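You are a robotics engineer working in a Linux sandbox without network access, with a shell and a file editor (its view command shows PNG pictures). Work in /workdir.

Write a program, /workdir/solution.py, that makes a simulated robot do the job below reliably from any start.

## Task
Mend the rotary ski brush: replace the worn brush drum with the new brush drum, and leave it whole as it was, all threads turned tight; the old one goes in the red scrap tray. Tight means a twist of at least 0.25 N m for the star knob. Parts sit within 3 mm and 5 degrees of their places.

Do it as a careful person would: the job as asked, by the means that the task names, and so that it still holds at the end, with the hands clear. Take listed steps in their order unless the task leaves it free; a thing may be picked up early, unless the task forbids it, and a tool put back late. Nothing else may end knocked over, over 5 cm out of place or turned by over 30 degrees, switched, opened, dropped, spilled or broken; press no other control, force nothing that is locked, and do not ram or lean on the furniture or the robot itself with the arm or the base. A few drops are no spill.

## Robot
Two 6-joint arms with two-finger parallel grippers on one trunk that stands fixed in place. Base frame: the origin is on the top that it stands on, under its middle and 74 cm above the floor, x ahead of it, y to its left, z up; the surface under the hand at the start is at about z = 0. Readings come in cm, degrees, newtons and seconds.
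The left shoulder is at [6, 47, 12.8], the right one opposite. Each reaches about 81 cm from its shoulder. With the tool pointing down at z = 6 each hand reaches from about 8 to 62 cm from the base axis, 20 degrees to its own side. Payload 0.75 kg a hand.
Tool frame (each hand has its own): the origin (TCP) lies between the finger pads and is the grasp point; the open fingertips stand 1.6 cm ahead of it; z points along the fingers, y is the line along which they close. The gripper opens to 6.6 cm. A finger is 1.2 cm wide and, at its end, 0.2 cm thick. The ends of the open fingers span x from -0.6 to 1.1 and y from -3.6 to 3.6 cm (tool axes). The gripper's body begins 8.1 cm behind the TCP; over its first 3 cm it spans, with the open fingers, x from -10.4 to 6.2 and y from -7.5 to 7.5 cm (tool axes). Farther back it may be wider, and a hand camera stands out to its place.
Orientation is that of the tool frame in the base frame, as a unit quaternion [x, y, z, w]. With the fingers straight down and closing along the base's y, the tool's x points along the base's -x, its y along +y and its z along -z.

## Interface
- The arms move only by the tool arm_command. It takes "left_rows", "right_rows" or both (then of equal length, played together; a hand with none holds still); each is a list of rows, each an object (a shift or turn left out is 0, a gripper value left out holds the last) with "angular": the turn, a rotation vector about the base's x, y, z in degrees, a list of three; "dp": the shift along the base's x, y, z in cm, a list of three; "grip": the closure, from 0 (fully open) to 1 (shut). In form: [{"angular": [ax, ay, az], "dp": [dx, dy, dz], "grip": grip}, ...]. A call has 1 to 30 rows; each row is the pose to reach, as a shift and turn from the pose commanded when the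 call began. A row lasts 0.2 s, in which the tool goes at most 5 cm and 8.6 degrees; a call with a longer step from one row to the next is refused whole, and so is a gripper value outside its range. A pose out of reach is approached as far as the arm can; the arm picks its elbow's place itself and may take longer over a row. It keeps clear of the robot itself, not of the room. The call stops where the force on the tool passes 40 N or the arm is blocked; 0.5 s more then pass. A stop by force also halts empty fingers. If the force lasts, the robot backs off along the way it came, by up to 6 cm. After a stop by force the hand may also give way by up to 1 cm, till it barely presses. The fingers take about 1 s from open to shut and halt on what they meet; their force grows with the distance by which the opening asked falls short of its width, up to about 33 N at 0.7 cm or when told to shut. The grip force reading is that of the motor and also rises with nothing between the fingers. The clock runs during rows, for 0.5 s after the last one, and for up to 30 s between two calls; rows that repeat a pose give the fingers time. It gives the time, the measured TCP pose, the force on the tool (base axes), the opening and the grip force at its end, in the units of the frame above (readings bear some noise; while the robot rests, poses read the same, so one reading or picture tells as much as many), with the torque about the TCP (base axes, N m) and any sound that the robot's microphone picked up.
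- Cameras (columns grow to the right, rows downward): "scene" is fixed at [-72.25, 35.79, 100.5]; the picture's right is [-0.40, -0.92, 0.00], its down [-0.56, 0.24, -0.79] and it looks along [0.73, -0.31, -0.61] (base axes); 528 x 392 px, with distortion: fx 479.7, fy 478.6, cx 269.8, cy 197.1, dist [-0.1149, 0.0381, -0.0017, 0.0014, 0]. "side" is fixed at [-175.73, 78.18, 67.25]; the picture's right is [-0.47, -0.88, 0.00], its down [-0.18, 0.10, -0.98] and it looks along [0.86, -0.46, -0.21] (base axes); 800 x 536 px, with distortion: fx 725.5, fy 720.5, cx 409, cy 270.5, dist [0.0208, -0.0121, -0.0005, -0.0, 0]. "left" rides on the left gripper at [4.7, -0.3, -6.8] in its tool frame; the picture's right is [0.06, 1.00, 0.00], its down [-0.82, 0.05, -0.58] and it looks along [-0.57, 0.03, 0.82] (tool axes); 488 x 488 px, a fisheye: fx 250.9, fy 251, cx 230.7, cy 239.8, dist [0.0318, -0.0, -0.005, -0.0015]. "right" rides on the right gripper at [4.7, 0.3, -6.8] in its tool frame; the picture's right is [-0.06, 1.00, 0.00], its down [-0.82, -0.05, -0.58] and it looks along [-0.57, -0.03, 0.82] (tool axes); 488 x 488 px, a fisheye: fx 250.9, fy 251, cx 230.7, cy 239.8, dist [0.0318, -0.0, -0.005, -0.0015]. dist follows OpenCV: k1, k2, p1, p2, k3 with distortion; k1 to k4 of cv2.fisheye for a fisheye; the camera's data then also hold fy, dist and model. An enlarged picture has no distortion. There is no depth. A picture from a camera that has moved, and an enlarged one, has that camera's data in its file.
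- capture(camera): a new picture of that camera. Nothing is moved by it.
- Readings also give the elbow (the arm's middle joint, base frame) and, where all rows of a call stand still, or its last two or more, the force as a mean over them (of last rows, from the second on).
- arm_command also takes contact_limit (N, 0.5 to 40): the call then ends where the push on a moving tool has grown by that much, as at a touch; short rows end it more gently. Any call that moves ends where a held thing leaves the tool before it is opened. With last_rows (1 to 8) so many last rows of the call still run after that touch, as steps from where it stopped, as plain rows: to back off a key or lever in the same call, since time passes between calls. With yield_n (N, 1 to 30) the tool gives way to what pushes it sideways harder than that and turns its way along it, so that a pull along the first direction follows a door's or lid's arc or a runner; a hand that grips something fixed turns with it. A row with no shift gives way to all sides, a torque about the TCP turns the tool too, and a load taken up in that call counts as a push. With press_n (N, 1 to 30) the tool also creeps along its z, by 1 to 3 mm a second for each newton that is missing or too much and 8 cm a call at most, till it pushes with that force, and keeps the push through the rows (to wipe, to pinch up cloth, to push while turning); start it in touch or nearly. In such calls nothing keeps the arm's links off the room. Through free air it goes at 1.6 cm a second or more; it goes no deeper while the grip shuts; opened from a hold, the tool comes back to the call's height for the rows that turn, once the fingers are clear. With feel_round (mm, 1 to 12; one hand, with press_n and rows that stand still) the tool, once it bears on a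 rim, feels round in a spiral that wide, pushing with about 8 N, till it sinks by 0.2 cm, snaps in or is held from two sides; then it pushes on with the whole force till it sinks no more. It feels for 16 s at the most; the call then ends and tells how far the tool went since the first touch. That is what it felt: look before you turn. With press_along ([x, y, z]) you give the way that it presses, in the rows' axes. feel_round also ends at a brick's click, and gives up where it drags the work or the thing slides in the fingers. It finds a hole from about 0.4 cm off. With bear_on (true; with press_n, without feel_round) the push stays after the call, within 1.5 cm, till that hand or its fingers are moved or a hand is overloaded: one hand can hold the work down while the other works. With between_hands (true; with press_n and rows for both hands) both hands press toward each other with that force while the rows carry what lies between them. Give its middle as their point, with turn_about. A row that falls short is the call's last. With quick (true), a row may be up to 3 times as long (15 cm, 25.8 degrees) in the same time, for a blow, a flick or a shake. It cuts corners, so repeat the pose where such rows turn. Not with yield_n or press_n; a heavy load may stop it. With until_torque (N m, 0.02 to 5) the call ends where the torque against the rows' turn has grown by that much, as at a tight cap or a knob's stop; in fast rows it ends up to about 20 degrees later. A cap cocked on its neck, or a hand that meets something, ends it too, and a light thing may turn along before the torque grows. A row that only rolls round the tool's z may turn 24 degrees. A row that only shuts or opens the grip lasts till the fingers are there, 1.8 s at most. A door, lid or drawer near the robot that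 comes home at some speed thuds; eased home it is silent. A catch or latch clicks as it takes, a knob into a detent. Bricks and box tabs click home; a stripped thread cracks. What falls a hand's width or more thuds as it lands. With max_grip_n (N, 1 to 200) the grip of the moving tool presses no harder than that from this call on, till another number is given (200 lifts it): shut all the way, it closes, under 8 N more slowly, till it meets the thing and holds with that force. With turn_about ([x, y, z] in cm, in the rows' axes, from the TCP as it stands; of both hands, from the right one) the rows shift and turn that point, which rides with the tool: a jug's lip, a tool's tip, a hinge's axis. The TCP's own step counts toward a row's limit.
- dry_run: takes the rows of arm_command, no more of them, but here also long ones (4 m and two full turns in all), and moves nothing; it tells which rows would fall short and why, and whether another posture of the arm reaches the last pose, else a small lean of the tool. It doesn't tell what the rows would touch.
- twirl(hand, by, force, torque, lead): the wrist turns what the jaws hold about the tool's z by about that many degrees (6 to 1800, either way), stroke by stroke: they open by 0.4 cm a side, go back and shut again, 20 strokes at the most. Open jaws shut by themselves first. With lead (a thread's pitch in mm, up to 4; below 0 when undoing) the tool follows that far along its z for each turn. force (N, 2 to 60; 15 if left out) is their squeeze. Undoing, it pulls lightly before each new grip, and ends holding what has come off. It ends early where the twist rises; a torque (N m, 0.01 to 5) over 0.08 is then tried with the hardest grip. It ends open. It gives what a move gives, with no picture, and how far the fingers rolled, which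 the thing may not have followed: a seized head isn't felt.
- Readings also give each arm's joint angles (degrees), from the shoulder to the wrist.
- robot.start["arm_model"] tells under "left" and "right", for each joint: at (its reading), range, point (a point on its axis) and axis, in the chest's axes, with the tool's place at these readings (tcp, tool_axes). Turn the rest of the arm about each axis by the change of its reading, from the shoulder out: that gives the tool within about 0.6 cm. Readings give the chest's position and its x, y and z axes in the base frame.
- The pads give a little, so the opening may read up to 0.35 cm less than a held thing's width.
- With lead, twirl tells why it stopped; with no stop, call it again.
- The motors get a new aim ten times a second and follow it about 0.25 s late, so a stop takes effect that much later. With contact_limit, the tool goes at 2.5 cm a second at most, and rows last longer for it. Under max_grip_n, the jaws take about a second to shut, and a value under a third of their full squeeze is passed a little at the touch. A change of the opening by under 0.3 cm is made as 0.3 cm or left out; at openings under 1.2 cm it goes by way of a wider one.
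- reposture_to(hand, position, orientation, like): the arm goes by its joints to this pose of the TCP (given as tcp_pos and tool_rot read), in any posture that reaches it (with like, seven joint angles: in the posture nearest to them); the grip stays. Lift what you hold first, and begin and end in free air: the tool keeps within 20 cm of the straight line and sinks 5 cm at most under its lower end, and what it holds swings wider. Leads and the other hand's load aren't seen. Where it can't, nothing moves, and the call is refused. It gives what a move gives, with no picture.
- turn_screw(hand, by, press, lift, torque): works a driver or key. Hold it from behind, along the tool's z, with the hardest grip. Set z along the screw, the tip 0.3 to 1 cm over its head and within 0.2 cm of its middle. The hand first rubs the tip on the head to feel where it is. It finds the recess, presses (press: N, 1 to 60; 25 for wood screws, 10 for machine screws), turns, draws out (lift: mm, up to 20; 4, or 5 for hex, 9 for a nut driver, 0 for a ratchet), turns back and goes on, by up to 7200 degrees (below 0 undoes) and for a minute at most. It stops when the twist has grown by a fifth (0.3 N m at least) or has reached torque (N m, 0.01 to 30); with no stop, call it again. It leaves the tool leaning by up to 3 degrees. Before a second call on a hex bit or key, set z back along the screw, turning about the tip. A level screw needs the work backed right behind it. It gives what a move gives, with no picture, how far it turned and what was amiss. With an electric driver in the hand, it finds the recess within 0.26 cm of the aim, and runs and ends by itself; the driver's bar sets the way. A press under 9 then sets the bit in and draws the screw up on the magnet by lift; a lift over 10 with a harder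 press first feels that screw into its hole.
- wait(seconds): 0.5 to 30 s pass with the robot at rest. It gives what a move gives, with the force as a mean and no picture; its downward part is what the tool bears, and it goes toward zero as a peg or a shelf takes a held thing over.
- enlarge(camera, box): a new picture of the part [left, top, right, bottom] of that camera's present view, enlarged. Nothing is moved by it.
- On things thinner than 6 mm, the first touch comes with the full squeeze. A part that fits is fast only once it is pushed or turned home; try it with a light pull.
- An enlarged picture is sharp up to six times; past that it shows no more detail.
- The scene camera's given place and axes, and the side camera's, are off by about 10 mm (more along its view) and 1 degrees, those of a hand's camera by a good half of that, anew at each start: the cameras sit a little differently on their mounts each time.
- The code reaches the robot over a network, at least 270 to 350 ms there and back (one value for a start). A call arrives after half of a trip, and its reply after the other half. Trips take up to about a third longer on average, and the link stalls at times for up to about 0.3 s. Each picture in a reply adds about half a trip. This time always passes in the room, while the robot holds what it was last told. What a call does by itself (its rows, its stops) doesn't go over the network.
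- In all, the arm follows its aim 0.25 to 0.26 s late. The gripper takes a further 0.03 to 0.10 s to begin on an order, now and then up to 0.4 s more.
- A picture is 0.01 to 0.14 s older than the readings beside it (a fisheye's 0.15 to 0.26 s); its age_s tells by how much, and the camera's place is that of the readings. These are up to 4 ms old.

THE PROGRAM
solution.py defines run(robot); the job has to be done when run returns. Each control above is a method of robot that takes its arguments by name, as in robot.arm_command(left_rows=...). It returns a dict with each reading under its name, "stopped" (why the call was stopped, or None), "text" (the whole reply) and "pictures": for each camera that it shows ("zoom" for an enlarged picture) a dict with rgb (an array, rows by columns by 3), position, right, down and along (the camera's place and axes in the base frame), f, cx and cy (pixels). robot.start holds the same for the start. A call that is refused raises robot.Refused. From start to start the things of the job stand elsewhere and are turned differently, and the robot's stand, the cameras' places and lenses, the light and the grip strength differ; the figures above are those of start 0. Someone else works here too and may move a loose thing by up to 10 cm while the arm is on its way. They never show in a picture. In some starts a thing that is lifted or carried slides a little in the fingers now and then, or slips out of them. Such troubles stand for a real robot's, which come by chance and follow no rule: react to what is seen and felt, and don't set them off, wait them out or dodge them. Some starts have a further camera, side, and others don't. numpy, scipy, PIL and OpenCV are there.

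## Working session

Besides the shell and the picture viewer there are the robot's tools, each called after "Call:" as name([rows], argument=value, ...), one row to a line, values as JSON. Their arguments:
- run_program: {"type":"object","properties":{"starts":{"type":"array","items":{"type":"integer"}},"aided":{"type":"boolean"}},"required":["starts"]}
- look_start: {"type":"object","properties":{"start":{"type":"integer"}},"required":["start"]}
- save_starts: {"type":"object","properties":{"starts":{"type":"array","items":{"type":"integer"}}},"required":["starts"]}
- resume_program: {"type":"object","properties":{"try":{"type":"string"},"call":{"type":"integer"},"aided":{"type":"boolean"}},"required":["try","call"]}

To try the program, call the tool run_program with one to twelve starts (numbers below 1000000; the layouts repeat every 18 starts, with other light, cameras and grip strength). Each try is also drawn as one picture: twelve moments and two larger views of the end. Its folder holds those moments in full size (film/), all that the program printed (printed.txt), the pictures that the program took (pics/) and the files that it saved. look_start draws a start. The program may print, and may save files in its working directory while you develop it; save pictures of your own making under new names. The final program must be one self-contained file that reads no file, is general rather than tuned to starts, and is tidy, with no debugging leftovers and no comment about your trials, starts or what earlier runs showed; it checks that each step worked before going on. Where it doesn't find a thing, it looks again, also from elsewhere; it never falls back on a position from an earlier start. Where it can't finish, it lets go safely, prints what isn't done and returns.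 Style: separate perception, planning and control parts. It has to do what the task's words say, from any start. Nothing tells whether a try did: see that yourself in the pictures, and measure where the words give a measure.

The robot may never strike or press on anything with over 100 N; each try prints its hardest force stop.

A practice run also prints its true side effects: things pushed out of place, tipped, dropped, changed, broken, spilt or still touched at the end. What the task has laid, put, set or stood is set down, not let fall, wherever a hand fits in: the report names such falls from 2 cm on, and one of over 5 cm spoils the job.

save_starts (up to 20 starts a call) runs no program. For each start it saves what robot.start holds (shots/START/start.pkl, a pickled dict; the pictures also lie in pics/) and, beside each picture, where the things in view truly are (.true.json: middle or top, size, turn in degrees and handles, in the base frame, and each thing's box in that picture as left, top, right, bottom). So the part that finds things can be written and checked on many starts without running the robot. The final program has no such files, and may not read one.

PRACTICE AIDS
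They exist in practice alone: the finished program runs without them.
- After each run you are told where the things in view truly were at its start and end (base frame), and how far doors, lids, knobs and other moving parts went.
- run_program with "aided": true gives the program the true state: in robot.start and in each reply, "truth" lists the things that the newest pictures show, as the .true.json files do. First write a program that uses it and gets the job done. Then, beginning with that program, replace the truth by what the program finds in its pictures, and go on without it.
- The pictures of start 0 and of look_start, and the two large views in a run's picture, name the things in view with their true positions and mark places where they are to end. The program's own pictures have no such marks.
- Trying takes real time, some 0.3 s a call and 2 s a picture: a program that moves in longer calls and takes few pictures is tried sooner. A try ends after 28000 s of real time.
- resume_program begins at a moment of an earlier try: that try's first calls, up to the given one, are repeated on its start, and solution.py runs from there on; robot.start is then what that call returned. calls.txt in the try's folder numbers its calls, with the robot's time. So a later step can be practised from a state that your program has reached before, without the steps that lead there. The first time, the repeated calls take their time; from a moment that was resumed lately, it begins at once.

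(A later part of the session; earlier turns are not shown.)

```bash
cd /workdir; cat src/60_planning.py src/30_shapes.py src/35_finding.py
```

```text
# =============================================================================
# Planning: where the hand has room
# =============================================================================

LEAN = 42                       # puts the camera over the part and keeps the shoulder off the trunk
SHOULDER_LIMIT = 76.0           # past this turn of the first joint the arm meets the trunk
USUAL_SIDE = -86                # where the wrist best lies, counted from the direction away from the shoulder
USUAL_REACH = 32.0
FINGERTIP_SETBACK = 1.6         # standing back this far, the hand holds a part with its very tips
HAND_BALLS = np.array([         # x, y, z in tool axes, and radius
    (0.2, 3.4, 0.9, 0.7), (0.2, -3.4, 0.9, 0.7), (0.0, 3.9, -1.5, 1.4), (0.0, -3.9, -1.5, 1.4),
    (0.0, 4.2, -4.7, 2.2), (0.0, -4.2, -4.7, 2.2), (0.0, 5.0, -9.8, 2.8), (0.0, -5.0, -9.8, 2.8),
    (-9.3, 1.0, -10.6, 1.5), (-9.3, -1.0, -10.6, 1.5), (-7.5, 0.0, -13.0, 3.2), (-5.0, 0.0, -10.5, 2.4),
    (5.0, 0.0, -9.0, 3.2), (0.0, 0.0, -11.0, 3.5), (0.0, 0.0, -16.0, 4.5), (0.0, 0.0, -21.0, 5.5),
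])


def hand_pose(position, azimuth, lean=LEAN):
    return pose(position, leaning(azimuth, lean))


def azimuth_of(tool):
    """The direction in which the wrist lies, seen from the TCP."""
    return np.degrees(np.arctan2(-tool[0, 1], tool[1, 1]))


def grasp_pose(part, place, azimuth, setback=None):
    setback = part.setback if setback is None else setback
    return hand_pose(place[:3, 3] + part.grasp * UP + setback * heading(azimuth), azimuth)


def putting(hold, position, azimuth):
    """The hand's pose that stands a held part upright at position, with the wrist toward azimuth."""
    tool = pose(position) @ inverse(hold)
    return swung(tool, position, azimuth - azimuth_of(tool))


class Planner:
    """Chooses poses and ways for the hand among the things on the table."""

    def __init__(self, arm, table):
        self.arm = arm
        self.table = table

    def clearance(self, tool, ignore=()):
        """The least gap between the hand and anything else."""
        return float((self.table.distance(apply(tool, HAND_BALLS[:, :3]), ignore) - HAND_BALLS[:, 3]).min())

    def room(self, tool):
        """The same for the hand with what it carries."""
        room = self.clearance(tool)
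        if self.arm.load:
            foot = np.r_[self.arm.load.rim(0), [(0, 0, 0)]]
            room = min(room, self.table.distance(apply(tool @ self.arm.hold, foot)).min())
        return room

    def freedom(self, tool):
        """How many degrees the joints stay from their limits in this pose."""
        joints = self.arm.posture(tool)
        if joints is None:
            return -np.inf
        low, high = self.arm.chain.range.T
        return min((joints - low).min(), (high - joints).min(), SHOULDER_LIMIT - abs(joints[0]))

    def outward(self, place):
        return yaw_toward(place[:3, 3] - self.arm.shoulder)

    def comfort(self, tool, ignore=()):
        """How well the hand can work in this pose and come down to it; minus infinity if not at all."""
        clearance = self.clearance(tool, ignore)
        if clearance < -1:
            return -np.inf
        freedom = min(self.freedom(tool), self.freedom(at_height(tool, 24)))
        if freedom < 1:
            return -np.inf
        unusual = abs(wrap(azimuth_of(tool) - self.outward(tool) - USUAL_SIDE))
        return min(clearance, 4) - 3 * max(0, 1.5 - clearance) + 0.2 * min(freedom, 10) - 0.012 * unusual

    def azimuths(self, place, yaw=0.0, step=0):
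        """The directions to consider for the wrist at a place, at whole steps from yaw."""
        outward = self.outward(place)
        return [outward + side for side in wrap(np.arange(0, 360, step or 10) + yaw - outward) if side < 35]

    def choose(self, tools, merits, purpose):
        """The best of some poses among those that the arm can take."""
        for k in np.argsort(merits)[::-1]:
            if np.isfinite(merits[k]) and self.arm.can_take(tools[k]):
                return tools[k]
        raise Mishap(f"the hand has no room to {purpose}")

    def seatings(self, part, hold):
        """The hand's poses in which a part, held like this, sits on the shaft."""
        seat = self.table.seat(part)
        azimuths = self.azimuths(seat, azimuth_of(seat @ inverse(hold)), part.key)
        return [putting(hold, seat[:3, 3], azimuth) for azimuth in azimuths]

    def seating(self, part, hold):
        tools = self.seatings(part, hold)
        return self.choose(tools, [self.comfort(tool, [STAND]) for tool in tools], f"fit the {part.name}")

    def taking_off(self, part):
        tools = [grasp_pose(part, self.table.seat(part), azimuth) for azimuth in self.azimuths(self.table.seat(part))]
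        return self.choose(tools, [self.comfort(tool, [STAND]) for tool in tools], f"take off the {part.name}")

    def grasps(self, part, place):
        """The ways to pick a part up, and their merits. They allow for how it will have to sit on the shaft."""
        tools, merits = [], []
        for azimuth in self.azimuths(place, yaw_of(place), part.flats):
            for share in (0, 0.5, 1):
                tool = grasp_pose(part, place, azimuth, part.setback + share * (FINGERTIP_SETBACK - part.setback))
                merit = self.comfort(tool, [part]) - 3 * share
                if part.key and np.isfinite(merit):
                    merit += max([-10] + [self.comfort(end, [STAND]) for end in self.seatings(part, inverse(tool) @ place)])
                tools.append(tool)
                merits.append(merit)
        return tools, merits

    def picking_up(self, part):
        return self.choose(*self.grasps(part, self.table.places[part]), f"pick up the {part.name}")

    def strokes(self, middle_of_knob):
        """The middle azimuth and the lean with which the hand best swings through a sixth of a turn."""
        for lean in (LEAN, LEAN + 4, LEAN + 8):
            middles = self.azimuths(pose(middle_of_knob), step=5)
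            comforts = [self.comfort(hand_pose(middle_of_knob, azimuth, lean), [STAND]) for azimuth in sorted(middles)]
            merits = np.lib.stride_tricks.sliding_window_view(comforts, 13).min(1)
            if np.isfinite(merits.max()):
                return sorted(middles)[6 + merits.argmax()], lean
        raise Mishap("the hand has no room to turn the knob")

    def tray_poses(self, hold):
        floor = at_height(self.table.places[TRAY], TRAY_FLOOR)
        tools = [putting(hold, floor[:3, 3], azimuth) for azimuth in self.azimuths(floor)]
        return tools, [self.comfort(tool, [TRAY, WORN_DRUM]) for tool in tools]

    def reserved(self):
        """Hand poses that are still to come, so that nothing gets put in their way."""
        table = self.table
        tools = [self.best(*self.tray_poses(inverse(grasp_pose(WORN_DRUM, np.eye(4), 0))))]
        tools += [self.best(*self.grasps(NEW_DRUM, table.places[NEW_DRUM]))] if NEW_DRUM in table.places else []
        stand = table.seat(NEW_DRUM)
        return tools + [grasp_pose(NEW_DRUM, stand, self.outward(stand) + USUAL_SIDE + turn) for turn in (-30, 0, 30)]

    @staticmethod
    def best(tools, merits):
        return tools[int(np.argmax(merits))]

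    def free_spots(self, part):
        """Points on the bare top where a part is in nobody's way, and the merit of each."""
        table = self.table
        spots = table.cells[::2, ::2].reshape(-1, 3)
        spots = spots[look_up(signed_distance(table.bare), spots) < -part.radius - 2]
        hands = np.concatenate([np.c_[apply(tool, HAND_BALLS[:, :3]), HAND_BALLS[:, 3]] for tool in self.reserved()])
        aside = np.linalg.norm(spots[:, None, :2] - hands[:, :2], axis=2) - part.radius
        spare = (column_distance(aside, hands[:, 2] - part.size[3]) - hands[:, 3]).min(1)
        spare = np.minimum(spare, table.distance(spots) - part.radius - 1)
        reach = np.linalg.norm(spots - self.arm.shoulder * (1, 1, 0), axis=1)
        way = np.linalg.norm(spots - table.places[STAND][:3, 3], axis=1)
        merits = np.minimum(spare, 4) - 0.15 * np.abs(reach - USUAL_REACH) - 0.02 * way
        return spots[spare > 1], merits[spare > 1]

    def parking(self, part, hold):
        """The hand's pose that sets a held part down out of the way, turned so that it is easy to fit again."""
        stand = self.table.places[STAND]
        natural = azimuth_of(stand @ inverse(hold)) - self.outward(stand) if part.key == 360 else USUAL_SIDE
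        options = []
        for spot, merit in zip(*self.free_spots(part)):
            for side in USUAL_SIDE + np.arange(-40, 41, 20):
                options.append((putting(hold, spot, self.outward(pose(spot)) + side), merit - 0.02 * abs(wrap(side - natural))))
        options.sort(key=lambda option: -option[1] - min(self.clearance(option[0]), 4))
        return self.choose([tool for tool, _ in options[:60]], [self.comfort(tool) + merit for tool, merit in options[:60]],
                           f"set the {part.name} down")

    def viewpoint(self, target, back, height):
        """A pose at least this high over the top, and so far back from target, from which the camera sees it."""
        azimuths = self.azimuths(target, step=20)
        tools = [hand_pose(np.r_[target[:2, 3], level] + back * heading(azimuth), azimuth)
                 for level in (height, max(height, CLUTTER_HEIGHT + 2)) for azimuth in azimuths]
        merits = [self.comfort(tool) + min(self.room(tool), 2) - 0.1 * tool[2, 3] for tool in tools]
        return self.choose(tools, merits, "look")

    def route(self, target):
        """The lowest clear way to target: up, across and down."""
        start = self.arm.pose
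        if apart(start, target) < 0.5 and abs(wrap(azimuth_of(start) - azimuth_of(target))) < 5:
            return line(start, target)
        enough = min(2.5, *(self.room(at_height(end, 42)) - 0.5 for end in (start, target)))
        best, best_room = None, -1.0
        for height in np.arange(min(start[2, 3], target[2, 3]), 42, 2.0):
            ends = [at_height(end, max(height, end[2, 3])) for end in (start, target)]
            if min(map(self.freedom, ends)) > -1:
                across = self.arm.sweep(*ends)
                room = min(map(self.room, across))
                if room > best_room + 0.3 or room >= enough:
                    best, best_room = line(start, ends[0]) + across + line(ends[1], target), room
                if room >= enough:
                    break
        if best is None:
            raise Mishap("there is no clear way for the hand")
        return best


# =============================================================================
# Perception: the shapes of the fingers and of the parts
# =============================================================================

FINGER_EDGES = (                                     # in tool axes, y counted from the fingertip
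    ((0.739, 0.007, 1.6), (-0.255, -0.013, 1.6), 6),
    ((-0.255, -0.013, 1.6), (-2.076, 0.509, -3.42), 16),
    ((0.742, 0.173, 1.6), (1.604, 2.069, -2.62), 14),
    ((0.739, 0.007, 1.6), (1.861, 0.604, -4.02), 10),
    ((0.037, 0.201, -0.32), (-1.224, 0.553, -3.92), 6),
    ((0.142, 0.209, -0.32), (1.081, 0.616, -4.62), 6),
)
FINGER_CORNERS = ((0.74, 0, 1.6), (-0.26, 0, 1.6), (-3, 0.7, -6), (-3, 4, -6), (1.9, 2.1, -2.6), (2.6, 3.5, -5.5))


def finger_outline(opening):
    edges = [polyline([a, b], count) for a, b, count in FINGER_EDGES]
    finger = sum(edges[1:], edges[0]).at(pose([0, opening / 2, 0]))
    return finger + finger.at(np.diag([1, -1, 1, 1]))


def star_outline(height):
    lobe = ((0, 2.065), (9.2, 1.94), (18.25, 1.655), (30, 1.48), (41.75, 1.655), (50.8, 1.94))
    corners = [radius * heading(60 * k + angle) + height * UP for k in range(6) for angle, radius in lobe]
    return polyline(corners, 2, closed=True)


def guard_outline(height):
    return (circle(3.9, height, 50, ORANGE, (-5, 185))
            + polyline([(-3.86, -0.675, height), (-2.2, -0.995, height)], 6, ORANGE)
            + polyline([(2.2, -0.995, height), (3.86, -0.675, height)], 6, ORANGE))


def hexagon(radius, height, contrast):
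    return polyline([radius * heading(60 * k) + height * UP for k in range(6)], 4, contrast, closed=True)


@dataclass(frozen=True, eq=False)
class Thing:
    """What is known of a thing beforehand. Its origin is the middle of its foot."""
    name: str
    outline: Outline        # its edges as seen from above
    face: float             # the height of most of those
    period: float           # the turn after which it looks the same; 0 for a round thing
    size: tuple             # half length, half width, rounding, height

    @property
    def radius(self):
        return np.hypot(*self.size[:2]) + self.size[2]

    def rim(self, height):
        return np.array([self.radius * heading(azimuth) + height * UP for azimuth in range(0, 360, 30)])


@dataclass(frozen=True, eq=False)
class Part(Thing):
    """A thing that sits on the stand's shaft."""
    seat: float             # the height of its foot there
    width: float            # what the jaws read when they hold it
    grasp: float            # how far over its foot the TCP then is
    setback: float = 0      # and how far back from its axis
    bore: float = 0         # how far over its foot its bore begins
    key: float = 0          # the turn from one way that it fits to the next; 0 if any will do
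    flats: float = 0        # the turn from one way to grip it to the next; 0 if any will do


ROBOT_BLOCKS = [(upright((0, 0, 0)), (0, 0, 5.5, 60)),              # the trunk
                (upright((6, -47, 0)), (0, 0, 10, 3)),              # the arm's foot
                (upright((6, -47, 0)), (0, 0, 6, 20))]
SHAFT_TIP = 13.2
SHAFT_SIZE = (0, 0, 0.8, SHAFT_TIP)
TRAY_FLOOR = 0.4
PLATE = rectangle(14, 11, 1.26, 20, TEAL)

STAND = Thing("stand", PLATE, 1.26, 180, (7, 5.5, 0, 1.3))
WHOLE_BRUSH = Thing("brush", PLATE + guard_outline(11.28), 1.26, 360, STAND.size)
TRAY = Thing("scrap tray", rectangle(14, 12, 3, 16, RED), 3, 180, (7, 6, 0, 3))
KNOB = Part("star knob", star_outline(2.22) + circle(0.49, 2.3, 16), 2.22, 60, (0, 0, 2.1, 2.3),
            seat=12.4, width=3.55, grasp=1.7, flats=60)
GUARD = Part("dust guard", guard_outline(8.08) + circle(0.445, 9.2, 16), 8.08, 360, (0, 0, 3.9, 9.2),
             seat=3.2, width=2.18, grasp=9.6, setback=0.85, bore=7.8, key=360)
DISC = Part("clamp disc", circle(2.17, 1.17, 60) + circle(0.51, 1.2, 20), 1.2, 0, (0, 0, 2.2, 1.2),
            seat=9.8, width=4.28, grasp=1.55, setback=0.6)
WORN_DRUM = Part("worn drum", circle(1.87, 7, 40) + circle(2.68, 6.6, 40) + hexagon(0.62, 7, DARK), 7, 60, (0, 0, 2.7, 7),
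                 seat=2.8, width=5.22, grasp=5.5)
NEW_DRUM = Part("new drum", circle(1.87, 7, 40, BLUE) + circle(2.7, 6.6, 40, LIGHT) + hexagon(0.62, 7, DARK), 7, 60, (0, 0, 2.7, 7),
                seat=2.8, width=5.18, grasp=5.5, key=60)


# =============================================================================
# Perception: finding things, and the bare top between them
# =============================================================================

MAP_CORNER = np.array([-15.0, -90.0])
MAP_SIZE = (95, 120)            # cells of 1 cm
CLUTTER_HEIGHT = 28.0           # what is neither bare top nor a known thing is taken to be this tall


def bare_pixels(view):
    """The pixels that show the bare top: the largest region without edges."""
    tone = cv2.GaussianBlur(view.tone, (0, 0), 1.0)
    slope = np.hypot(*(cv2.Sobel(tone, cv2.CV_32F, k, 1 - k) / 8 for k in (0, 1))).max(2)
    light = view.rgb.max(2)
    smooth = (slope < max(0.02, 4.5 * np.percentile(slope[light > 25], 25))) & ~view.hidden & (light > 12)
    smooth = cv2.morphologyEx(smooth.astype(np.uint8), cv2.MORPH_OPEN, np.ones((5, 5), np.uint8))
    _, labels, stats, _ = cv2.connectedComponentsWithStats(smooth, connectivity=4)
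    return labels == 1 + stats[1:, cv2.CC_STAT_AREA].argmax()


def likely_pixels(view, thing):
    """The pixels where the middle of the thing may be: off the bare top, and by its hue if it has one."""
    bare, contrast = bare_pixels(view), thing.outline.contrast[0]
    if not is_hue(contrast):
        return ~bare
    hue = view.tone @ np.float32(contrast)
    return ~bare & (distance_transform_edt(hue > np.median(hue[bare]) - 0.3) < 4 * max(thing.size[:3]))


def block_distance(points, place, size):
    """How far points are from an upright block with rounded corners."""
    local = apply(inverse(place), points)
    beyond = np.abs(local[..., :2]) - size[:2]
    aside = np.linalg.norm(np.maximum(beyond, 0), axis=-1) + np.minimum(beyond.max(-1), 0) - size[2]
    return column_distance(aside, local[..., 2] - size[3])


def column_distance(aside, above):
    return np.hypot(np.maximum(aside, 0), np.maximum(above, 0)) + np.minimum(np.maximum(aside, above), 0)


def signed_distance(mask):
    return distance_transform_edt(~mask) - distance_transform_edt(mask)


def look_up(field, points):
    return map_coordinates(field, np.moveaxis(points[..., :2] - MAP_CORNER, -1, 0), order=1, mode="nearest")


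class Table:
    """Where the known things are, and a map of what else takes up room."""

    def __init__(self):
        self.places = {}                                    # of what stands on the top
        self.stack = [WORN_DRUM, DISC, GUARD, KNOB]         # what sits on the shaft, from below
        self.cells = np.dstack([np.moveaxis(np.indices(MAP_SIZE), 0, -1) + MAP_CORNER, np.zeros(MAP_SIZE)])
        self.bare = np.zeros(MAP_SIZE, bool)
        self.clutter = np.full(MAP_SIZE, 99.0)

    def seat(self, part):
        return at_height(self.places[STAND], part.seat)

    def blocks(self, ignore=()):
        blocks = ROBOT_BLOCKS + [(place, thing.size) for thing, place in self.places.items() if thing not in ignore]
        if STAND in self.places and STAND not in ignore:
            blocks += [(self.places[STAND], SHAFT_SIZE)] + [(self.seat(part), part.size) for part in self.stack]
        return blocks

    def distance(self, points, ignore=()):
        """How far points are from all that stands on the top."""
        clutter = column_distance(look_up(self.clutter, points), points[..., 2] - CLUTTER_HEIGHT)
        return np.min([clutter] + [block_distance(points, *block) for block in self.blocks(ignore)], 0)

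    def map_bare(self, views):
        self.bare = np.any([view.within(bare_pixels(view), self.cells) for view in views], 0)

    def map_clutter(self):
        known = np.any([block_distance(self.cells + 0.5 * UP, *block) < 3.5 for block in self.blocks()], 0)
        cores = signed_distance(~self.bare & ~known) < -3.5
        self.clutter = signed_distance(cores) - 3.0

    def spots(self, view, thing, step, ruled_out):
        """Points on the top, this far apart, where the picture allows that the thing stands."""
        points = grid((47, step), (60, step), (0, 1)) + np.r_[MAP_CORNER + np.array(MAP_SIZE) / 2, 0]
        points = points[look_up(signed_distance(self.bare), points) < 1.5 + max(thing.size[:3])]
        taken = [place for other, place in self.places.items() if other is not thing and isinstance(other, Part)]
        for place in [*taken, *ruled_out]:
            points = points[np.linalg.norm(points[:, :2] - place[:2, 3], axis=1) > 2.5]
        return points[view.within(likely_pixels(view, thing), points + thing.face * UP)]


def find_thing(thing, views, table, ruled_out=()):
    """The thing's most likely pose, as some wide pictures agree on it, or None."""
    step = np.clip(max(thing.size[:3]) / 4.5, 0.5, 1.0)
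    yaws = np.arange(0, thing.period or 10, 10)
    near = grid((1.5, 0.25), (1.5, 0.25), (0, 1))
    sightings = []
    for first in views:
        spots = table.spots(first, thing, step, ruled_out)
        if len(spots):
            guess, _ = search_pose(first, thing.outline, np.eye(4), spots, yaws, blur=3 * step, count=28)
            checks = [search_pose(view, thing.outline, guess, near, (-5, 0, 5), blur=1.2) for view in views]
            best = int(np.argmax([score for _, score in checks]))
            sightings.append((sum(max(score, 0) ** 3 for _, score in checks), *checks[best], views[best]))
    if not sightings:
        return None
    _, guess, score, view = max(sightings, key=lambda sighting: sighting[0])
    place, _ = fit_pose(view, thing.outline, guess, (1, 1, 0.01, 0.01, 0.01, 10), (4, 3))
    return upright(place[:3, 3], yaw_of(place)) if score > 0.3 else None


def has_its_hue(view, thing, place):
    """Whether the picture shows the thing's hue just inside its outline. The worn drum is told by not being blue."""
    hue = thing.outline.contrast[0]
    if not is_hue(hue):
        return thing is not WORN_DRUM or not has_its_hue(view, NEW_DRUM, place)
    outline = thing.outline[(thing.outline.contrast == hue).all(1)].at(place)
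    pixels, _, outward = view.trace(outline.points, outline.ahead)
    inside = sample(view.tone, (pixels - 4 * outward)[None])[0]
    return mean_of_shown(inside @ hue < -0.3, view.shows(pixels)) > 0.4


def sight(view, thing, guess, reach, rise=0.0, turn=30.0, tilt=(0, 0)):
    """The pose of a thing in a close picture, or None. It is sought within reach of guess sideways,
    within rise up and down, and turned and tilted (forward, sideways) by about so many degrees."""
    face = thing.face * UP
    step = max(reach / 14, 0.05)
    turn = min(turn, thing.period / 2)
    shifts = grid((reach, step), (reach, step), (rise, 0.4))
    blur = max(1.5, 0.5 * step * view.scale(apply(guess, face)))
    rough, _ = search_pose(view, thing.outline, guess, shifts, grid((turn, 6))[:, 0], blur, count=45)
    spread = np.array([1, 1, max(rise, 0.15), *tilt, turn]) + 0.005
    found, share = fit_pose(view, thing.outline, rough, spread, (24, 18, 12, 8, 4)[0 if tilt[1] else 2:], face)
    if share < 0.58 or abs(found[2, 3] - guess[2, 3]) > rise + 0.4 or not has_its_hue(view, thing, found):
        return None
    return found if any(tilt) else upright(apply(found, face) - face, yaw_of(found))
```

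```bash
cd /workdir; cat src/20_vision.py dev/dbg.py dev/lib.py dev/show.py dev/build.sh
```

```text
# =============================================================================
# Perception: pictures and the fitting of outlines to them
# =============================================================================

FAINT_EDGE = 0.015              # change of log colour per pixel, over the grain, at which an edge counts half


class View:
    """A picture with its lens and the pose of its camera."""

    def __init__(self, picture, camera=None):
        self.picture = picture
        self.rgb = picture["rgb"]
        axes = np.array([picture["right"], picture["down"], picture["along"]]).T
        self.stated = pose(picture["position"], Rotation.from_matrix(axes).as_matrix())
        self.camera = self.stated if camera is None else camera
        self.tone = cv2.GaussianBlur(np.log(self.rgb.astype(np.float32) + 12), (0, 0), 0.9)
        self.hidden = np.zeros(self.rgb.shape[:2], bool)

    def pixels(self, points):
        """Where points, given in the camera's own axes, fall in the picture."""
        lens = self.picture
        x, y, z = np.moveaxis(points, -1, 0)
        if lens.get("model") == "fisheye":
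            radius = np.hypot(x, y) + 1e-9
            angle = np.minimum(np.arctan2(radius, z), 1.45)
            scale = angle * np.polyval([*lens["dist"][::-1], 1], angle ** 2) / radius
            x, y = x * scale, y * scale
        else:
            x, y = x / np.maximum(z, 1e-3), y / np.maximum(z, 1e-3)
            if lens.get("model") == "radial":
                k1, k2, p1, p2, k3 = lens["dist"]
                r2 = np.minimum(x * x + y * y, 1.5)
                gain = np.polyval([k3, k2, k1, 1], r2)
                x, y = (x * gain + 2 * p1 * x * y + p2 * (r2 + 2 * x * x),
                        y * gain + 2 * p2 * x * y + p1 * (r2 + 2 * y * y))
        return np.stack([lens["f"] * x + lens["cx"], lens.get("fy", lens["f"]) * y + lens["cy"]], -1)

    def project(self, points):
        return self.pixels(apply(inverse(self.camera), points))

    def shows(self, pixels, margin=2):
        size = np.array(self.rgb.shape[1::-1])
        return ((pixels > margin) & (pixels < size - 1 - margin)).all(-1) & ~self.hidden[self.index(pixels)]

    def hide(self, corners):
        """Marks what lies behind the convex body with these corners as not shown."""
        edges = np.concatenate([np.linspace(a, b, 6) for a, b in itertools.combinations(corners, 2)])
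        mask = np.zeros(self.hidden.shape, np.uint8)
        cv2.fillConvexPoly(mask, cv2.convexHull(np.clip(self.project(edges), -1e4, 1e4).astype(np.int32)), 1)
        self.hidden |= cv2.dilate(mask, np.ones((13, 13), np.uint8)) > 0

    def scale(self, point):
        """Pixels to the centimetre at a point."""
        return self.picture["f"] / np.linalg.norm(point - self.camera[:3, 3])

    def index(self, pixels):
        column, row = np.moveaxis(np.clip(np.rint(pixels), 0, np.array(self.rgb.shape[1::-1]) - 1), -1, 0).astype(int)
        return row, column

    def within(self, mask, points):
        pixels = self.project(points)
        return self.shows(pixels) & mask[self.index(pixels)]

    def trace(self, points, ahead):
        """An outline's pixels, and there its unit directions along and outward."""
        pixels = self.project(points)
        along = self.project(ahead) - pixels
        along /= np.linalg.norm(along, axis=-1, keepdims=True) + 1e-12
        return pixels, along, np.stack([-along[..., 1], along[..., 0]], -1)

    def edges(self, outline, reach):
        """The few strongest edges within reach pixels across each point of an outline: their offsets and merits."""
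        pixels, along, outward = self.trace(outline.points, outline.ahead)
        steps = np.arange(-max(reach, 10) - 1, max(reach, 10) + 1.01, 0.5)
        across = pixels[:, None] + steps[None, :, None] * outward[:, None]
        profile = sum(sample(self.tone, across + side * along[:, None]) for side in (-2.4, -0.8, 0.8, 2.4)) / 4
        slope = profile[:, 2:] - profile[:, :-2]
        strength = np.linalg.norm(slope, axis=2)
        before, at, after = strength[:, :-2], strength[:, 1:-1], strength[:, 2:]
        offsets = steps[2:-2] + 0.25 * np.clip((before - after) / (before - 2 * at + after - 1e-9), -1, 1)
        expected = np.einsum("nsc,nc->ns", slope[:, 1:-1], outline.contrast) > 0.015
        faint = FAINT_EDGE + 2 * np.percentile(strength, 30, axis=1, keepdims=True)
        merits = (at >= after) * (at > before) * (np.abs(offsets) < reach) * at ** 3 / (at ** 3 + faint ** 3)
        merits *= np.where(expected | ~outline.contrast.any(1)[:, None], 1, 0.7) * self.shows(pixels)[:, None]
        best = np.argsort(-merits, axis=1)[:, :3 + reach // 6]
        return np.take_along_axis(offsets, best, 1), np.take_along_axis(merits, best, 1)

    def match(self, outline, points, ahead, blur):
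        """How well the picture's gradients follow each of many placings of an outline."""
        tone = cv2.GaussianBlur(self.tone, (0, 0), blur)
        dx, dy = (cv2.Sobel(tone, cv2.CV_32F, k, 1 - k) * blur / 8 for k in (1, 0))
        pixels, _, outward = self.trace(points, ahead)
        row, column = self.index(pixels)
        score = np.zeros(points.shape[:2], np.float32)
        for contrast in np.unique(outline.contrast, axis=0):
            some = (outline.contrast == contrast).all(1)
            nx, ny, at = outward[:, some, 0], outward[:, some, 1], (row[:, some], column[:, some])
            if contrast.any():
                gx, gy = dx @ contrast, dy @ contrast
                size = np.sqrt(gx * gx + gy * gy + (0.08 if is_hue(contrast) else 0.02) ** 2)
                score[:, some] = (gx / size)[at] * nx + (gy / size)[at] * ny
            else:
                xx, xy, yy = (dx * dx).mean(2), (dx * dy).mean(2), (dy * dy).mean(2)
                size = xx + yy + 0.01 ** 2
                score[:, some] = ((xx - yy) / size)[at] * (nx * nx - ny * ny) + (4 * xy / size)[at] * nx * ny
        return mean_of_shown(score, self.shows(pixels))


def mean_of_shown(values, shown):
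    return (values * shown).sum(-1) / np.maximum(shown.sum(-1), 0.45 * shown.shape[-1])


def sample(image, pixels):
    pixels = pixels.astype(np.float32)
    return cv2.remap(image, pixels[..., 0], pixels[..., 1], cv2.INTER_LINEAR, borderMode=cv2.BORDER_REPLICATE)


@dataclass
class Outline:
    """Points on edges, a point just ahead of each, and the change of log colour outward (0: any)."""
    points: np.ndarray
    ahead: np.ndarray
    contrast: np.ndarray

    def __add__(self, other):
        return Outline(*(np.concatenate([a, b]) for a, b in zip(vars(self).values(), vars(other).values())))

    def __getitem__(self, some):
        return Outline(self.points[some], self.ahead[some], self.contrast[some])

    def at(self, transform):
        return Outline(apply(transform, self.points), apply(transform, self.ahead), self.contrast)


ANY = (0, 0, 0)
TEAL = (1, -0.5, -0.5)
ORANGE = (-1, 0.3, 0.7)
BLUE = (0.8, 0.2, -1)
RED = (-1, 0.5, 0.5)
DARK = (0.33, 0.33, 0.33)
LIGHT = (-0.33, -0.33, -0.33)


def is_hue(contrast):
    return np.any(contrast) and abs(np.sum(contrast)) < 0.1


def polyline(corners, count, contrast=ANY, closed=False):
    corners = np.array(corners, float)
    first, second = (corners, np.roll(corners, -1, 0)) if closed else (corners[:-1], corners[1:])
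    share = (0.08 + 0.84 * (np.arange(count) + 0.5) / count)[:, None]
    points, ahead = ((first[:, None] + (share + lead) * (second - first)[:, None]).reshape(-1, 3) for lead in (0, 1e-3))
    return Outline(points, ahead, np.tile(np.array(contrast, float), (len(points), 1)))


def circle(radius, height, count, contrast=ANY, span=(0, 360)):
    angles = span[0] + (np.arange(count) + 0.5) / count * (span[1] - span[0])
    points, ahead = (np.array([radius * heading(a + lead) + height * UP for a in angles]) for lead in (0, 0.05))
    return Outline(points, ahead, np.tile(np.array(contrast, float), (count, 1)))


def rectangle(length, width, height, count, contrast=ANY):
    corners = [(x * length / 2, y * width / 2, height) for x, y in ((1, -1), (1, 1), (-1, 1), (-1, -1))]
    return polyline(corners, count, contrast, closed=True)


def best_step(offsets, merits, slopes, stiffness, values, reach):
    """The change of some values that lays most points on an edge, when the points move by slopes.
    An outline has several edges near it, so this is tried from many starts."""
    doubt = np.linalg.inv(slopes.T @ slopes / len(slopes) / (0.25 * reach) ** 2 + stiffness)
    steps = np.random.default_rng(0).multivariate_normal(0 * values, doubt, 12 * reach)
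    steps[0] = 0
    for scale in np.geomspace(max(reach / 4, 1), 0.8, 7):
        support = merits / (1 + ((offsets - (steps @ slopes.T)[..., None]) / scale) ** 2) ** 2
        nearest = support.argmax(2)[..., None]
        weight, aim = (np.take_along_axis(a, nearest, 2) for a in (support, offsets[None]))
        steps = np.linalg.solve(slopes.T @ (weight * slopes) + stiffness,
                                slopes.T @ (weight * aim) - (stiffness @ values)[:, None])[..., 0]
    return steps[np.argmax(weight.sum((1, 2)) - 0.5 * ((values + steps) ** 2 @ stiffness).sum(1))]


def fit_pose(view, outline, guess, spread, reaches, pivot=(0, 0, 0)):
    """The pose at which an outline lies on edges, and the share of it that does.
    It is sought about as far from guess as spread: three shifts, then the turns about pivot
    round the picture's width, round the level line across that, and round the vertical."""
    centre = guess @ pose(pivot)
    axes = rotation(yaw_of(view.camera) * UP)
    stiffness = np.diag(1 / np.array(spread, float) ** 2)

    def placed(values):
        return moved(centre, values[:3], axes @ values[3:]) @ pose(-np.array(pivot))

    values = np.zeros(6)
    for reach in reaches:
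        laid = outline.at(placed(values))
        pixels, _, outward = view.trace(laid.points, laid.ahead)
        shifts = [view.project(apply(placed(values + 1e-3 * unit), outline.points)) - pixels for unit in np.eye(6)]
        slopes = (np.array(shifts) * outward).sum(2).T / 1e-3
        values = values + best_step(*view.edges(laid, reach), slopes, stiffness, values, reach)
    laid = outline.at(placed(values))
    offsets, merits = view.edges(laid, 3)
    hits = (merits * (np.abs(offsets) < 1.3)).max(1)
    return placed(values), float(mean_of_shown(hits, view.shows(view.project(laid.points))))


def search_pose(view, outline, guess, shifts, yaws=(0,), blur=2.0, count=70):
    """The best of all the given shifts and yaws of an outline about guess, and its score."""
    outline = outline[::max(1, len(outline.points) // count)]
    turned = [outline.at(moved(guess, turn=yaw * UP)) for yaw in yaws]
    points, ahead = (np.concatenate([getattr(o, part)[None] + shifts[:, None] for o in turned]).astype(np.float32)
                     for part in ("points", "ahead"))
    scores = view.match(outline, points, points + 30 * (ahead - points), blur)
    yaw, shift = divmod(int(scores.argmax()), len(shifts))
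    return moved(guess, shifts[shift], yaws[yaw] * UP), float(scores.max())


def grid(*axes):
    """All the combinations of offsets; each axis is given as (extent, step)."""
    spans = [np.arange(-round(extent / step), round(extent / step) + 1) * step for extent, step in axes]
    return np.array(list(itertools.product(*spans)))




import pickle, os, copyreg, time, functools, traceback
np.set_printoptions(precision=2, suppress=True, linewidth=190)
NAMES = {'star knob': 'star knob', 'dust guard': 'dust guard', 'clamp disc': 'clamp disc', 'worn drum': 'worn brush drum', 'new drum': 'new brush drum', 'scrap tray': 'red scrap tray', 'stand': 'brush stand', 'brush': 'brush stand', 'shaft': 'brush stand'}
THINGS = {t.name: t for t in (STAND, WHOLE_BRUSH, TRAY, KNOB, GUARD, DISC, WORN_DRUM, NEW_DRUM)}
LOG = None
def log(*a):
    if LOG is not None: print(*a, file=LOG, flush=True)
class Spy:
    def __init__(s, robot): s.r = robot; s.start = robot.start; s.Refused = robot.Refused; s.truth = robot.start.get('truth') or []; s.log = []; s.n = 0; s.last = robot.start; s.t = 0; s.held = lambda: None
    def __getattr__(s, name):
        def call(**kw):
            s.n += 1; r = getattr(s.r, name)(**kw)
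            for t in r.get('truth') or []:
                old = [u for u in s.truth if u['name'] == t['name']]; held = s.held()
                if old and 'centre' in t and t['name'] != held and (np.linalg.norm(np.subtract(t['centre'], old[0]['centre'])) > 0.6 or abs(t.get('tilt', 0) - old[0].get('tilt', 0)) > 10):
                    log('   ** MOVED', s.n, name, t['name'], old[0]['centre'], '->', t['centre'], 'yaw', old[0]['yaw'], t['yaw'], 'tilt', t.get('tilt'))
            if r.get('truth'): s.truth = r['truth'] + [dict(t, stale=True) for t in s.truth if t['name'] not in [u['name'] for u in r['truth']]]
            s.log.append((name, kw, {k: v for k, v in r.items() if k != 'pictures'}))
            if 't' in r:
                s.last = r; s.t = r['t']
                extra = [x for x in r['text'].split('\n') if not x.startswith(('left_', 'right_', 'chest', 't:', 'right joints'))]
                if extra: log('   >>', s.n, str(extra)[:400])
            return r
        return call
    def thing(s, name):
        for t in s.truth:
            if t['name'] == NAMES.get(name, name): return t
        return dict(name=name, centre=[0,0,0], yaw=0, tilt=0, foot_top_z=[0,0], stale=True)
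    def brief(s, name):
        t = s.thing(name); return f"{name} {t.get('centre')} y{t['yaw']} t{t.get('tilt')} f{t.get('foot_top_z', [0])[0]}{' (stale)' if t.get('stale') else ''}"
def overlay(view, outline, name, scale=1.5):
    im = cv2.resize(np.clip(255*(view.rgb[:,:,::-1]/255.)**0.7,0,255).astype(np.uint8), None, fx=scale, fy=scale, interpolation=cv2.INTER_CUBIC)
    if outline is not None:
        px = view.project(outline.points)
        for u, ok in zip((px+0.5)*scale-0.5, view.shows(px)):
            if np.abs(u).max() < 1e4: cv2.circle(im, (int(u[0]*16), int(u[1]*16)), 14, (0,255,0) if ok else (0,0,255), -1, cv2.LINE_AA, 4)
    if name: cv2.imwrite(name, im)
    return im
def enc(x):
    if isinstance(x, Thing): return ('THING', x.name)
    if isinstance(x, dict): return {enc(k): enc(v) for k, v in x.items()}
    if isinstance(x, list): return [enc(v) for v in x]
    return x
def dec(x):
    if isinstance(x, tuple) and len(x) == 2 and isinstance(x[0], str) and x[0] == 'THING': return THINGS[x[1]]
    if isinstance(x, dict): return {dec(k): dec(v) for k, v in x.items()}
    if isinstance(x, list): return [dec(v) for v in x]
    return x
def plain(o): return enc({k: v for k, v in vars(o).items() if not isinstance(v, (Arm, Table, Planner, Scout, Handler, Turner, Kinematics, View, Spy)) and k != 'robot'})
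def save_job(job, name, **kw):
    pickle.dump(dict({k: plain(getattr(job, k)) for k in ('arm', 'table', 'scout', 'turner')}, start=job.robot.start, n=job.robot.n, truth=job.robot.truth, **kw), open(name, 'wb'))
def load_job(robot, name):
    d = pickle.load(open(name, 'rb')); robot.start = d['start']; robot.n = d['n']; robot.truth = d['truth']; job = Job(robot)
    for k in ('arm', 'table', 'scout', 'turner'): vars(getattr(job, k)).update(dec(d[k]))
    return job, d
SIGHTS = []
def instrument(robot, job):
    g = globals(); plain_sight, plain_fit, plain_find = g['sight'], g['fit_pose'], g['find_thing']; last = {}
    def fit(*a, **k):
        r = plain_fit(*a, **k); last['fit'] = r; return r
    def spy_sight(view, thing, guess, **k):
        t0 = time.process_time(); r = plain_sight(view, thing, guess, **k); T, q = last['fit']
        log(f'   sight#{len(SIGHTS)} {thing.name} q{q:.2f}', T[:3,3], f'y{yaw_of(T):.1f} t{tilt_of(T):.1f} d', gap(T, guess)[:3], '|', robot.brief(thing.name), f'{time.process_time()-t0:.1f}s', 'NONE' if r is None else '')
        SIGHTS.append(dict(thing=thing.name, picture=view.picture, camera=view.camera, tool=view.tool, hidden=np.packbits(view.hidden), guess=guess, k=k, found=T, q=q, truth=robot.truth, n=robot.n))
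        return r
    def spy_find(thing, views, table, *a):
        t0 = time.process_time(); r = plain_find(thing, views, table, *a)
        log('   find', thing.name, None if r is None else (r[:2,3], round(yaw_of(r))), '|', robot.brief(thing.name), f'{time.process_time()-t0:.1f}s'); return r
    g['sight'], g['fit_pose'], g['find_thing'] = spy_sight, fit, spy_find
    arm = job.arm; robot.held = lambda: arm.load and NAMES[arm.load.name]
    def state():
        e = gap(arm.pose, arm.goal); r = robot.last
        return f"p{arm.pose[:3,3]} az{azimuth_of(arm.pose):.0f} err{e[:3]} w{arm.opening} F{r['right_wrist_force']} Tz{arm.twist}" + (' | ' + robot.brief(arm.load.name) if arm.load else '')
    def trace(cls, name, level, after=True):
        f = getattr(cls, name)
        @functools.wraps(f)
        def w(self, *a, **k):
            args = ' '.join(x.name if isinstance(x, Thing) else f'{x:.0f}' if isinstance(x, (int, float)) else '' for x in a)
            if level < 2: log(' '*level + f'[{robot.n} {robot.t}] {name} {args}')
            r = f(self, *a, **k)
            if level >= 2: log(' '*level + f'[{robot.n} {robot.t}] {name} {args}', r if isinstance(r, bool) else '', state(), robot.brief('star knob') + ' ' + robot.brief('stand') if name == 'turn' else '')
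            return r
        setattr(cls, name, w)
    for cls, names in ((Job, 'remove scrap fit screw_on recover look_for withdraw'), (Scout, 'get_bearings')):
        for n in names.split(): trace(cls, n, 0)
    for cls, names in ((Scout, 'calibrate search check_stand inspect approach measure_hold'), (Handler, 'grasp take_off let_go set_down put_on'), (Turner, 'reach take_off start_thread tighten')):
        for n in names.split(): trace(cls, n, 1)
    trace(Turner, 'turn', 2)
    for n in 'follow grip lower rises feel_for_hole'.split(): trace(Arm, n, 4)
    plain_init = Mishap.__init__
    def init(self, *a): log('!!!! MISHAP', robot.n, robot.t, *a, state()); Exception.__init__(self, *a)
    Mishap.__init__ = init
def dev_run(robot, state=None, only=None):
    global LOG
    LOG = open('log.txt', 'w'); robot = Spy(robot); first = 0
    if state: job, d = load_job(robot, state); first = d['step']
    else: job = Job(robot)
    instrument(robot, job); steps = job.steps(); done = True
    try:
        for k in range(first, only or len(steps)):
            if k: save_job(job, f'state{k}.pkl', step=k); log(f'==== step {k} at call {robot.n}')
            if not job.insist(steps[k][1]): print('NOT DONE', steps[k][0]); done = False; break
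        if not only: job.insist(job.withdraw)
        else: save_job(job, f'state{only}.pkl', step=only)
        print('done' if done else 'gave up', robot.n, robot.t)
    finally:
        pickle.dump(SIGHTS, open('sights.pkl', 'wb')); pickle.dump(robot.log, open('calls.pkl', 'wb'))
import glob, json, pickle, sys, os
for _f in sorted(glob.glob('/workdir/src/*.py')): exec(compile(open(_f).read(), _f, 'exec'))
exec(compile(open('/workdir/dev/dbg.py').read(), '/workdir/dev/dbg.py', 'exec'))
def shot(s):
    start = pickle.load(open(f'/workdir/shots/{s}/start.pkl','rb')); seen = {}
    for f in glob.glob(f'/workdir/shots/{s}/pics/*.true.json'):
        d = json.load(open(f)); d = d if isinstance(d, list) else d.get('things', d)
        for t in d: seen[t['name']] = t
    return start, seen
class Stub:
    Refused = KeyError
    def dry_run(s, **k): return {'text': ''}
def load_run(path, s):
    views, log, truth0, cal = pickle.load(open(path + '/views.pkl', 'rb')); r = Stub(); r.start = shot(s % 18)[0]; job = Job(r); arm = job.arm
    arm.joint_offsets, arm.flange, arm.mount = cal['off'], cal['flange'], cal['mount']; out = []
    for tag, pic, joints, truth in views:
        v = arm.view(pic); v.tag = tag; v.truth = {t['name']: t for t in truth}; v.j0 = joints; out.append(v)
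    return job, out, log
def load_sights(path):
    out = []
    for s in pickle.load(open(path + '/sights.pkl', 'rb')):
        v = View(s['picture'], s['camera']); v.tool = s['tool']; v.hidden = np.unpackbits(s['hidden'])[:v.hidden.size].reshape(v.hidden.shape) > 0
        s['view'] = v; s['T'] = THINGS.get(s['thing']); s['truth'] = {t['name']: t for t in s['truth']}; out.append(s)
    return out
# usage: show.py cols size run:idx[:zoom] ...
exec(open('/workdir/dev/lib.py').read())
cols, size = int(sys.argv[1]), int(sys.argv[2]); cache = {}; ims = []
for a in sys.argv[3:]:
    r, k, *z = a.split(':'); r = glob.glob(f'/workdir/runs/{r}')[-1] if '_' in r else sorted(glob.glob(f'/workdir/runs/*_start{r}'))[-1]
    if r not in cache: cache[r] = load_sights(r)
    s = cache[r][int(k)]; v = s['view']; z = float(z[0]) if z else 1; sc = size * z / v.rgb.shape[0]
    im = overlay(v, s['T'].outline.at(s['found']), None, sc)
    c = np.clip((v.project(apply(s['found'], s['T'].face*UP)) * sc - size/2).astype(int), 0, im.shape[0] - size) if z > 1 else (0, 0)
    im = cv2.resize(im[c[1]:c[1]+size, c[0]:c[0]+size], (size, size)); cv2.putText(im, f"{a} {s['thing']} {s['q']:.2f} {v.rgb.shape[0]}", (4, 16), 0, 0.55, (255,255,0), 2); ims.append(im)
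while len(ims) % cols: ims.append(np.zeros_like(ims[0]))
cv2.imwrite('/workdir/tmp/m.png', np.vstack([np.hstack(ims[i:i+cols]) for i in range(0, len(ims), cols)]))
#!/bin/bash
cd /workdir; cat src/*.py dev/dbg.py $1 > solution.py; python3 -m py_compile solution.py
```

```bash
cd /workdir; grep -nE "MISHAP|MOVED|====" runs/030_start57/log.txt | cut -c1-260; echo; grep -nE "MISHAP|MOVED|====" runs/030_start56/log.txt | cut -c1-260; echo;  grep -nE "MISHAP|MOVED|====" runs/030_start54/log.txt | cut -c1-260
```

```text
27:==== step 1 at call 22
183:   ** MOVED 130 arm_command star knob [3.5, -16.3, 14.3] -> [4.1, -16.2, 14.4] yaw 72.0 81.0 tilt 2
185:!!!! MISHAP 130 317.3 the fingers missed the knob p[  1.75 -16.59  14.94] az15 err[-0.98 -0.38  0.12] w3.23 F[-8.3, -13.0, 3.8] Tz-0.7
204:   ** MOVED 144 arm_command star knob [4.4, -16.1, 14.5] -> [5.4, -15.6, 14.5] yaw 82.0 81.0 tilt 2
207:   ** MOVED 145 arm_command star knob [5.4, -15.6, 14.5] -> [11.6, -12.9, 1.6] yaw 81.0 146.0 tilt 55
210:!!!! MISHAP 146 339.8 the knob is not seen on the shaft p[  3.07 -16.34  14.71] az-44 err[ 0.12  0.04 -0.11] w5.45 F[1.8, 4.3, -0.5] Tz0.15
224:!!!! MISHAP 155 348.3 the knob is not seen on the shaft p[  3.26 -16.02  30.08] az-20 err[-0.01  0.09  0.08] w6.6 F[-1.7, -5.3, -3.2] Tz-0.04
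238:!!!! MISHAP 164 356.9 the knob is not seen on the shaft p[  3.26 -16.03  29.9 ] az-20 err[-0.    0.05 -0.1 ] w6.6 F[0.7, 6.0, 3.0] Tz-0.02
252:!!!! MISHAP 173 365.7 the knob is not seen on the shaft p[  3.24 -16.17  30.1 ] az-20 err[-0.02 -0.04  0.1 ] w6.6 F[-1.8, -0.8, -3.2] Tz-0.09

27:==== step 1 at call 22
183:   ** MOVED 130 arm_command clamp disc [10.7, -16.2, 10.4] -> [11.2, -15.9, 10.6] yaw -45.0 -42.0 tilt 3
184:   ** MOVED 130 arm_command star knob [10.6, -16.3, 14.3] -> [11.3, -15.8, 14.5] yaw 23.0 30.0 tilt 3
186:!!!! MISHAP 130 327.5 the fingers missed the knob p[  9.79 -16.72  15.03] az24 err[-0.63 -0.23  0.21] w3.24 F[-8.7, -13.4, 5.7] Tz-0.66
188:   ** MOVED 131 arm_command clamp disc [11.2, -15.9, 10.6] -> [10.8, -16.4, 10.4] yaw -42.0 -42.0 tilt 0
189:   ** MOVED 131 arm_command star knob [11.3, -15.8, 14.5] -> [10.8, -16.3, 14.3] yaw 30.0 30.0 tilt 0
204:   ** MOVED 142 arm_command clamp disc [10.8, -16.4, 10.4] -> [11.6, -16.2, 10.5] yaw -42.0 -34.0 tilt 1
205:   ** MOVED 142 arm_command dust guard [11.6, -15.4, 7.8] -> [12.3, -15.2, 7.9] yaw -42.0 -35.0 tilt 1
206:   ** MOVED 142 arm_command star knob [10.8, -16.3, 14.3] -> [11.7, -16.0, 14.4] yaw 30.0 38.0 tilt 1
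207:   ** MOVED 142 arm_command worn brush drum [10.8, -16.3, 6.3] -> [11.6, -16.2, 6.4] yaw -42.0 -34.0 tilt 1
208:   ** MOVED 142 arm_command brush stand [10.8, -16.3, 6.6] -> [11.6, -16.2, 6.7] yaw -41.0 -32.0 tilt 1
214:   ** MOVED 145 arm_command star knob [11.8, -15.8, 14.5] -> [11.5, -16.3, 14.3] yaw 33.0 38.0 tilt 0
234:!!!! MISHAP 158 376.8 the star knob sits badly in the fingers p[ 37.34 -46.04   4.94] az-84 err[ 0.22 -0.03  0.24] w3.79 F[1.1, -0.9, 2.6] Tz0.04 | star knob [37.9, -46.1, 4.4] y15.0 t2 f3.2
240:!!!! MISHAP 161 382.5 the star knob sits badly in the fingers p[ 37.11 -45.99   4.59] az-84 err[-0.01  0.02 -0.11] w3.79 F[2.2, -0.6, 1.1] Tz0.06 | star knob [37.7, -46.0, 4.2] y15.0 t2 f2.9
265:==== step 2 at call 181
297:==== step 3 at call 206
330:==== step 4 at call 232
368:==== step 5 at call 264
371:   ** MOVED 266 arm_command new brush drum [49.7, -30.4, 3.5] -> [54.2, -34.5, 3.5] yaw 180.0 180.0 tilt 0
421:==== step 6 at call 311
462:==== step 7 at call 345
499:==== step 8 at call 375
697:==== step 9 at call 512

25:!!!! MISHAP 24 63.9 the stand is not to be seen p[ 44.13 -19.87  17.94] az-105 err[ 0.16 -0.16 -0.06] w6.6 F[1.9, 0.1, 2.6] Tz-0.04
74:==== step 1 at call 68
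299:!!!! MISHAP 222 521.9 the knob does not come off p[  3.96 -16.69  14.8 ] az-45 err[-0.08 -0.04 -0.02] w5.45 F[3.4, 2.5, -2.0] Tz0.02
318:   ** MOVED 236 arm_command star knob [3.6, -16.2, 14.4] -> [3.7, -16.0, 15.0] yaw 75.0 75.0 tilt 1
338:==== step 2 at call 250
371:==== step 3 at call 276
404:==== step 4 at call 303
427:!!!! MISHAP 324 676.8 the hand has no room to reach into the tray p[ 36.18 -36.13  27.88] az-60 err[-0.09  0.01 -0.12] w5.24 F[-7.5, 0.0, -5.9] Tz0.0 | worn drum [35.9, -35.2, 26.3] y-85.0 t0 f22.7
461:!!!! MISHAP 350 714.4 the hand has no room to look p[ 15.13 -29.99   6.75] az-20 err[ 0.09 -0.03 -0.11] w5.22 F[0.1, -0.8, -4.7] Tz-0.04 | worn drum [15.0, -29.4, 4.9] y-49.0 t0 f1.4
495:!!!! MISHAP 376 748.7 the hand has no room to look p[ 15.22 -30.09   6.71] az-24 err[ 0.12  0.03 -0.12] w5.22 F[-0.7, -2.2, -6.0] Tz-0.06 | worn drum [15.1, -29.5, 4.9] y-53.0 t0 f1.4
529:!!!! MISHAP 402 783.8 the hand has no room to look p[ 15.1  -29.98   6.77] az-23 err[ 0.11 -0.01 -0.12] w5.22 F[-0.8, -2.2, -5.1] Tz-0.01 | worn drum [14.9, -29.4, 5.0] y-52.0 t0 f1.4
563:!!!! MISHAP 428 820.2 the hand has no room to look p[ 15.25 -29.91   6.74] az-25 err[ 0.17  0.02 -0.15] w5.22 F[-1.1, -0.4, -5.5] Tz0.0 | worn drum [15.1, -29.3, 5.0] y-54.0 t0 f1.4
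```

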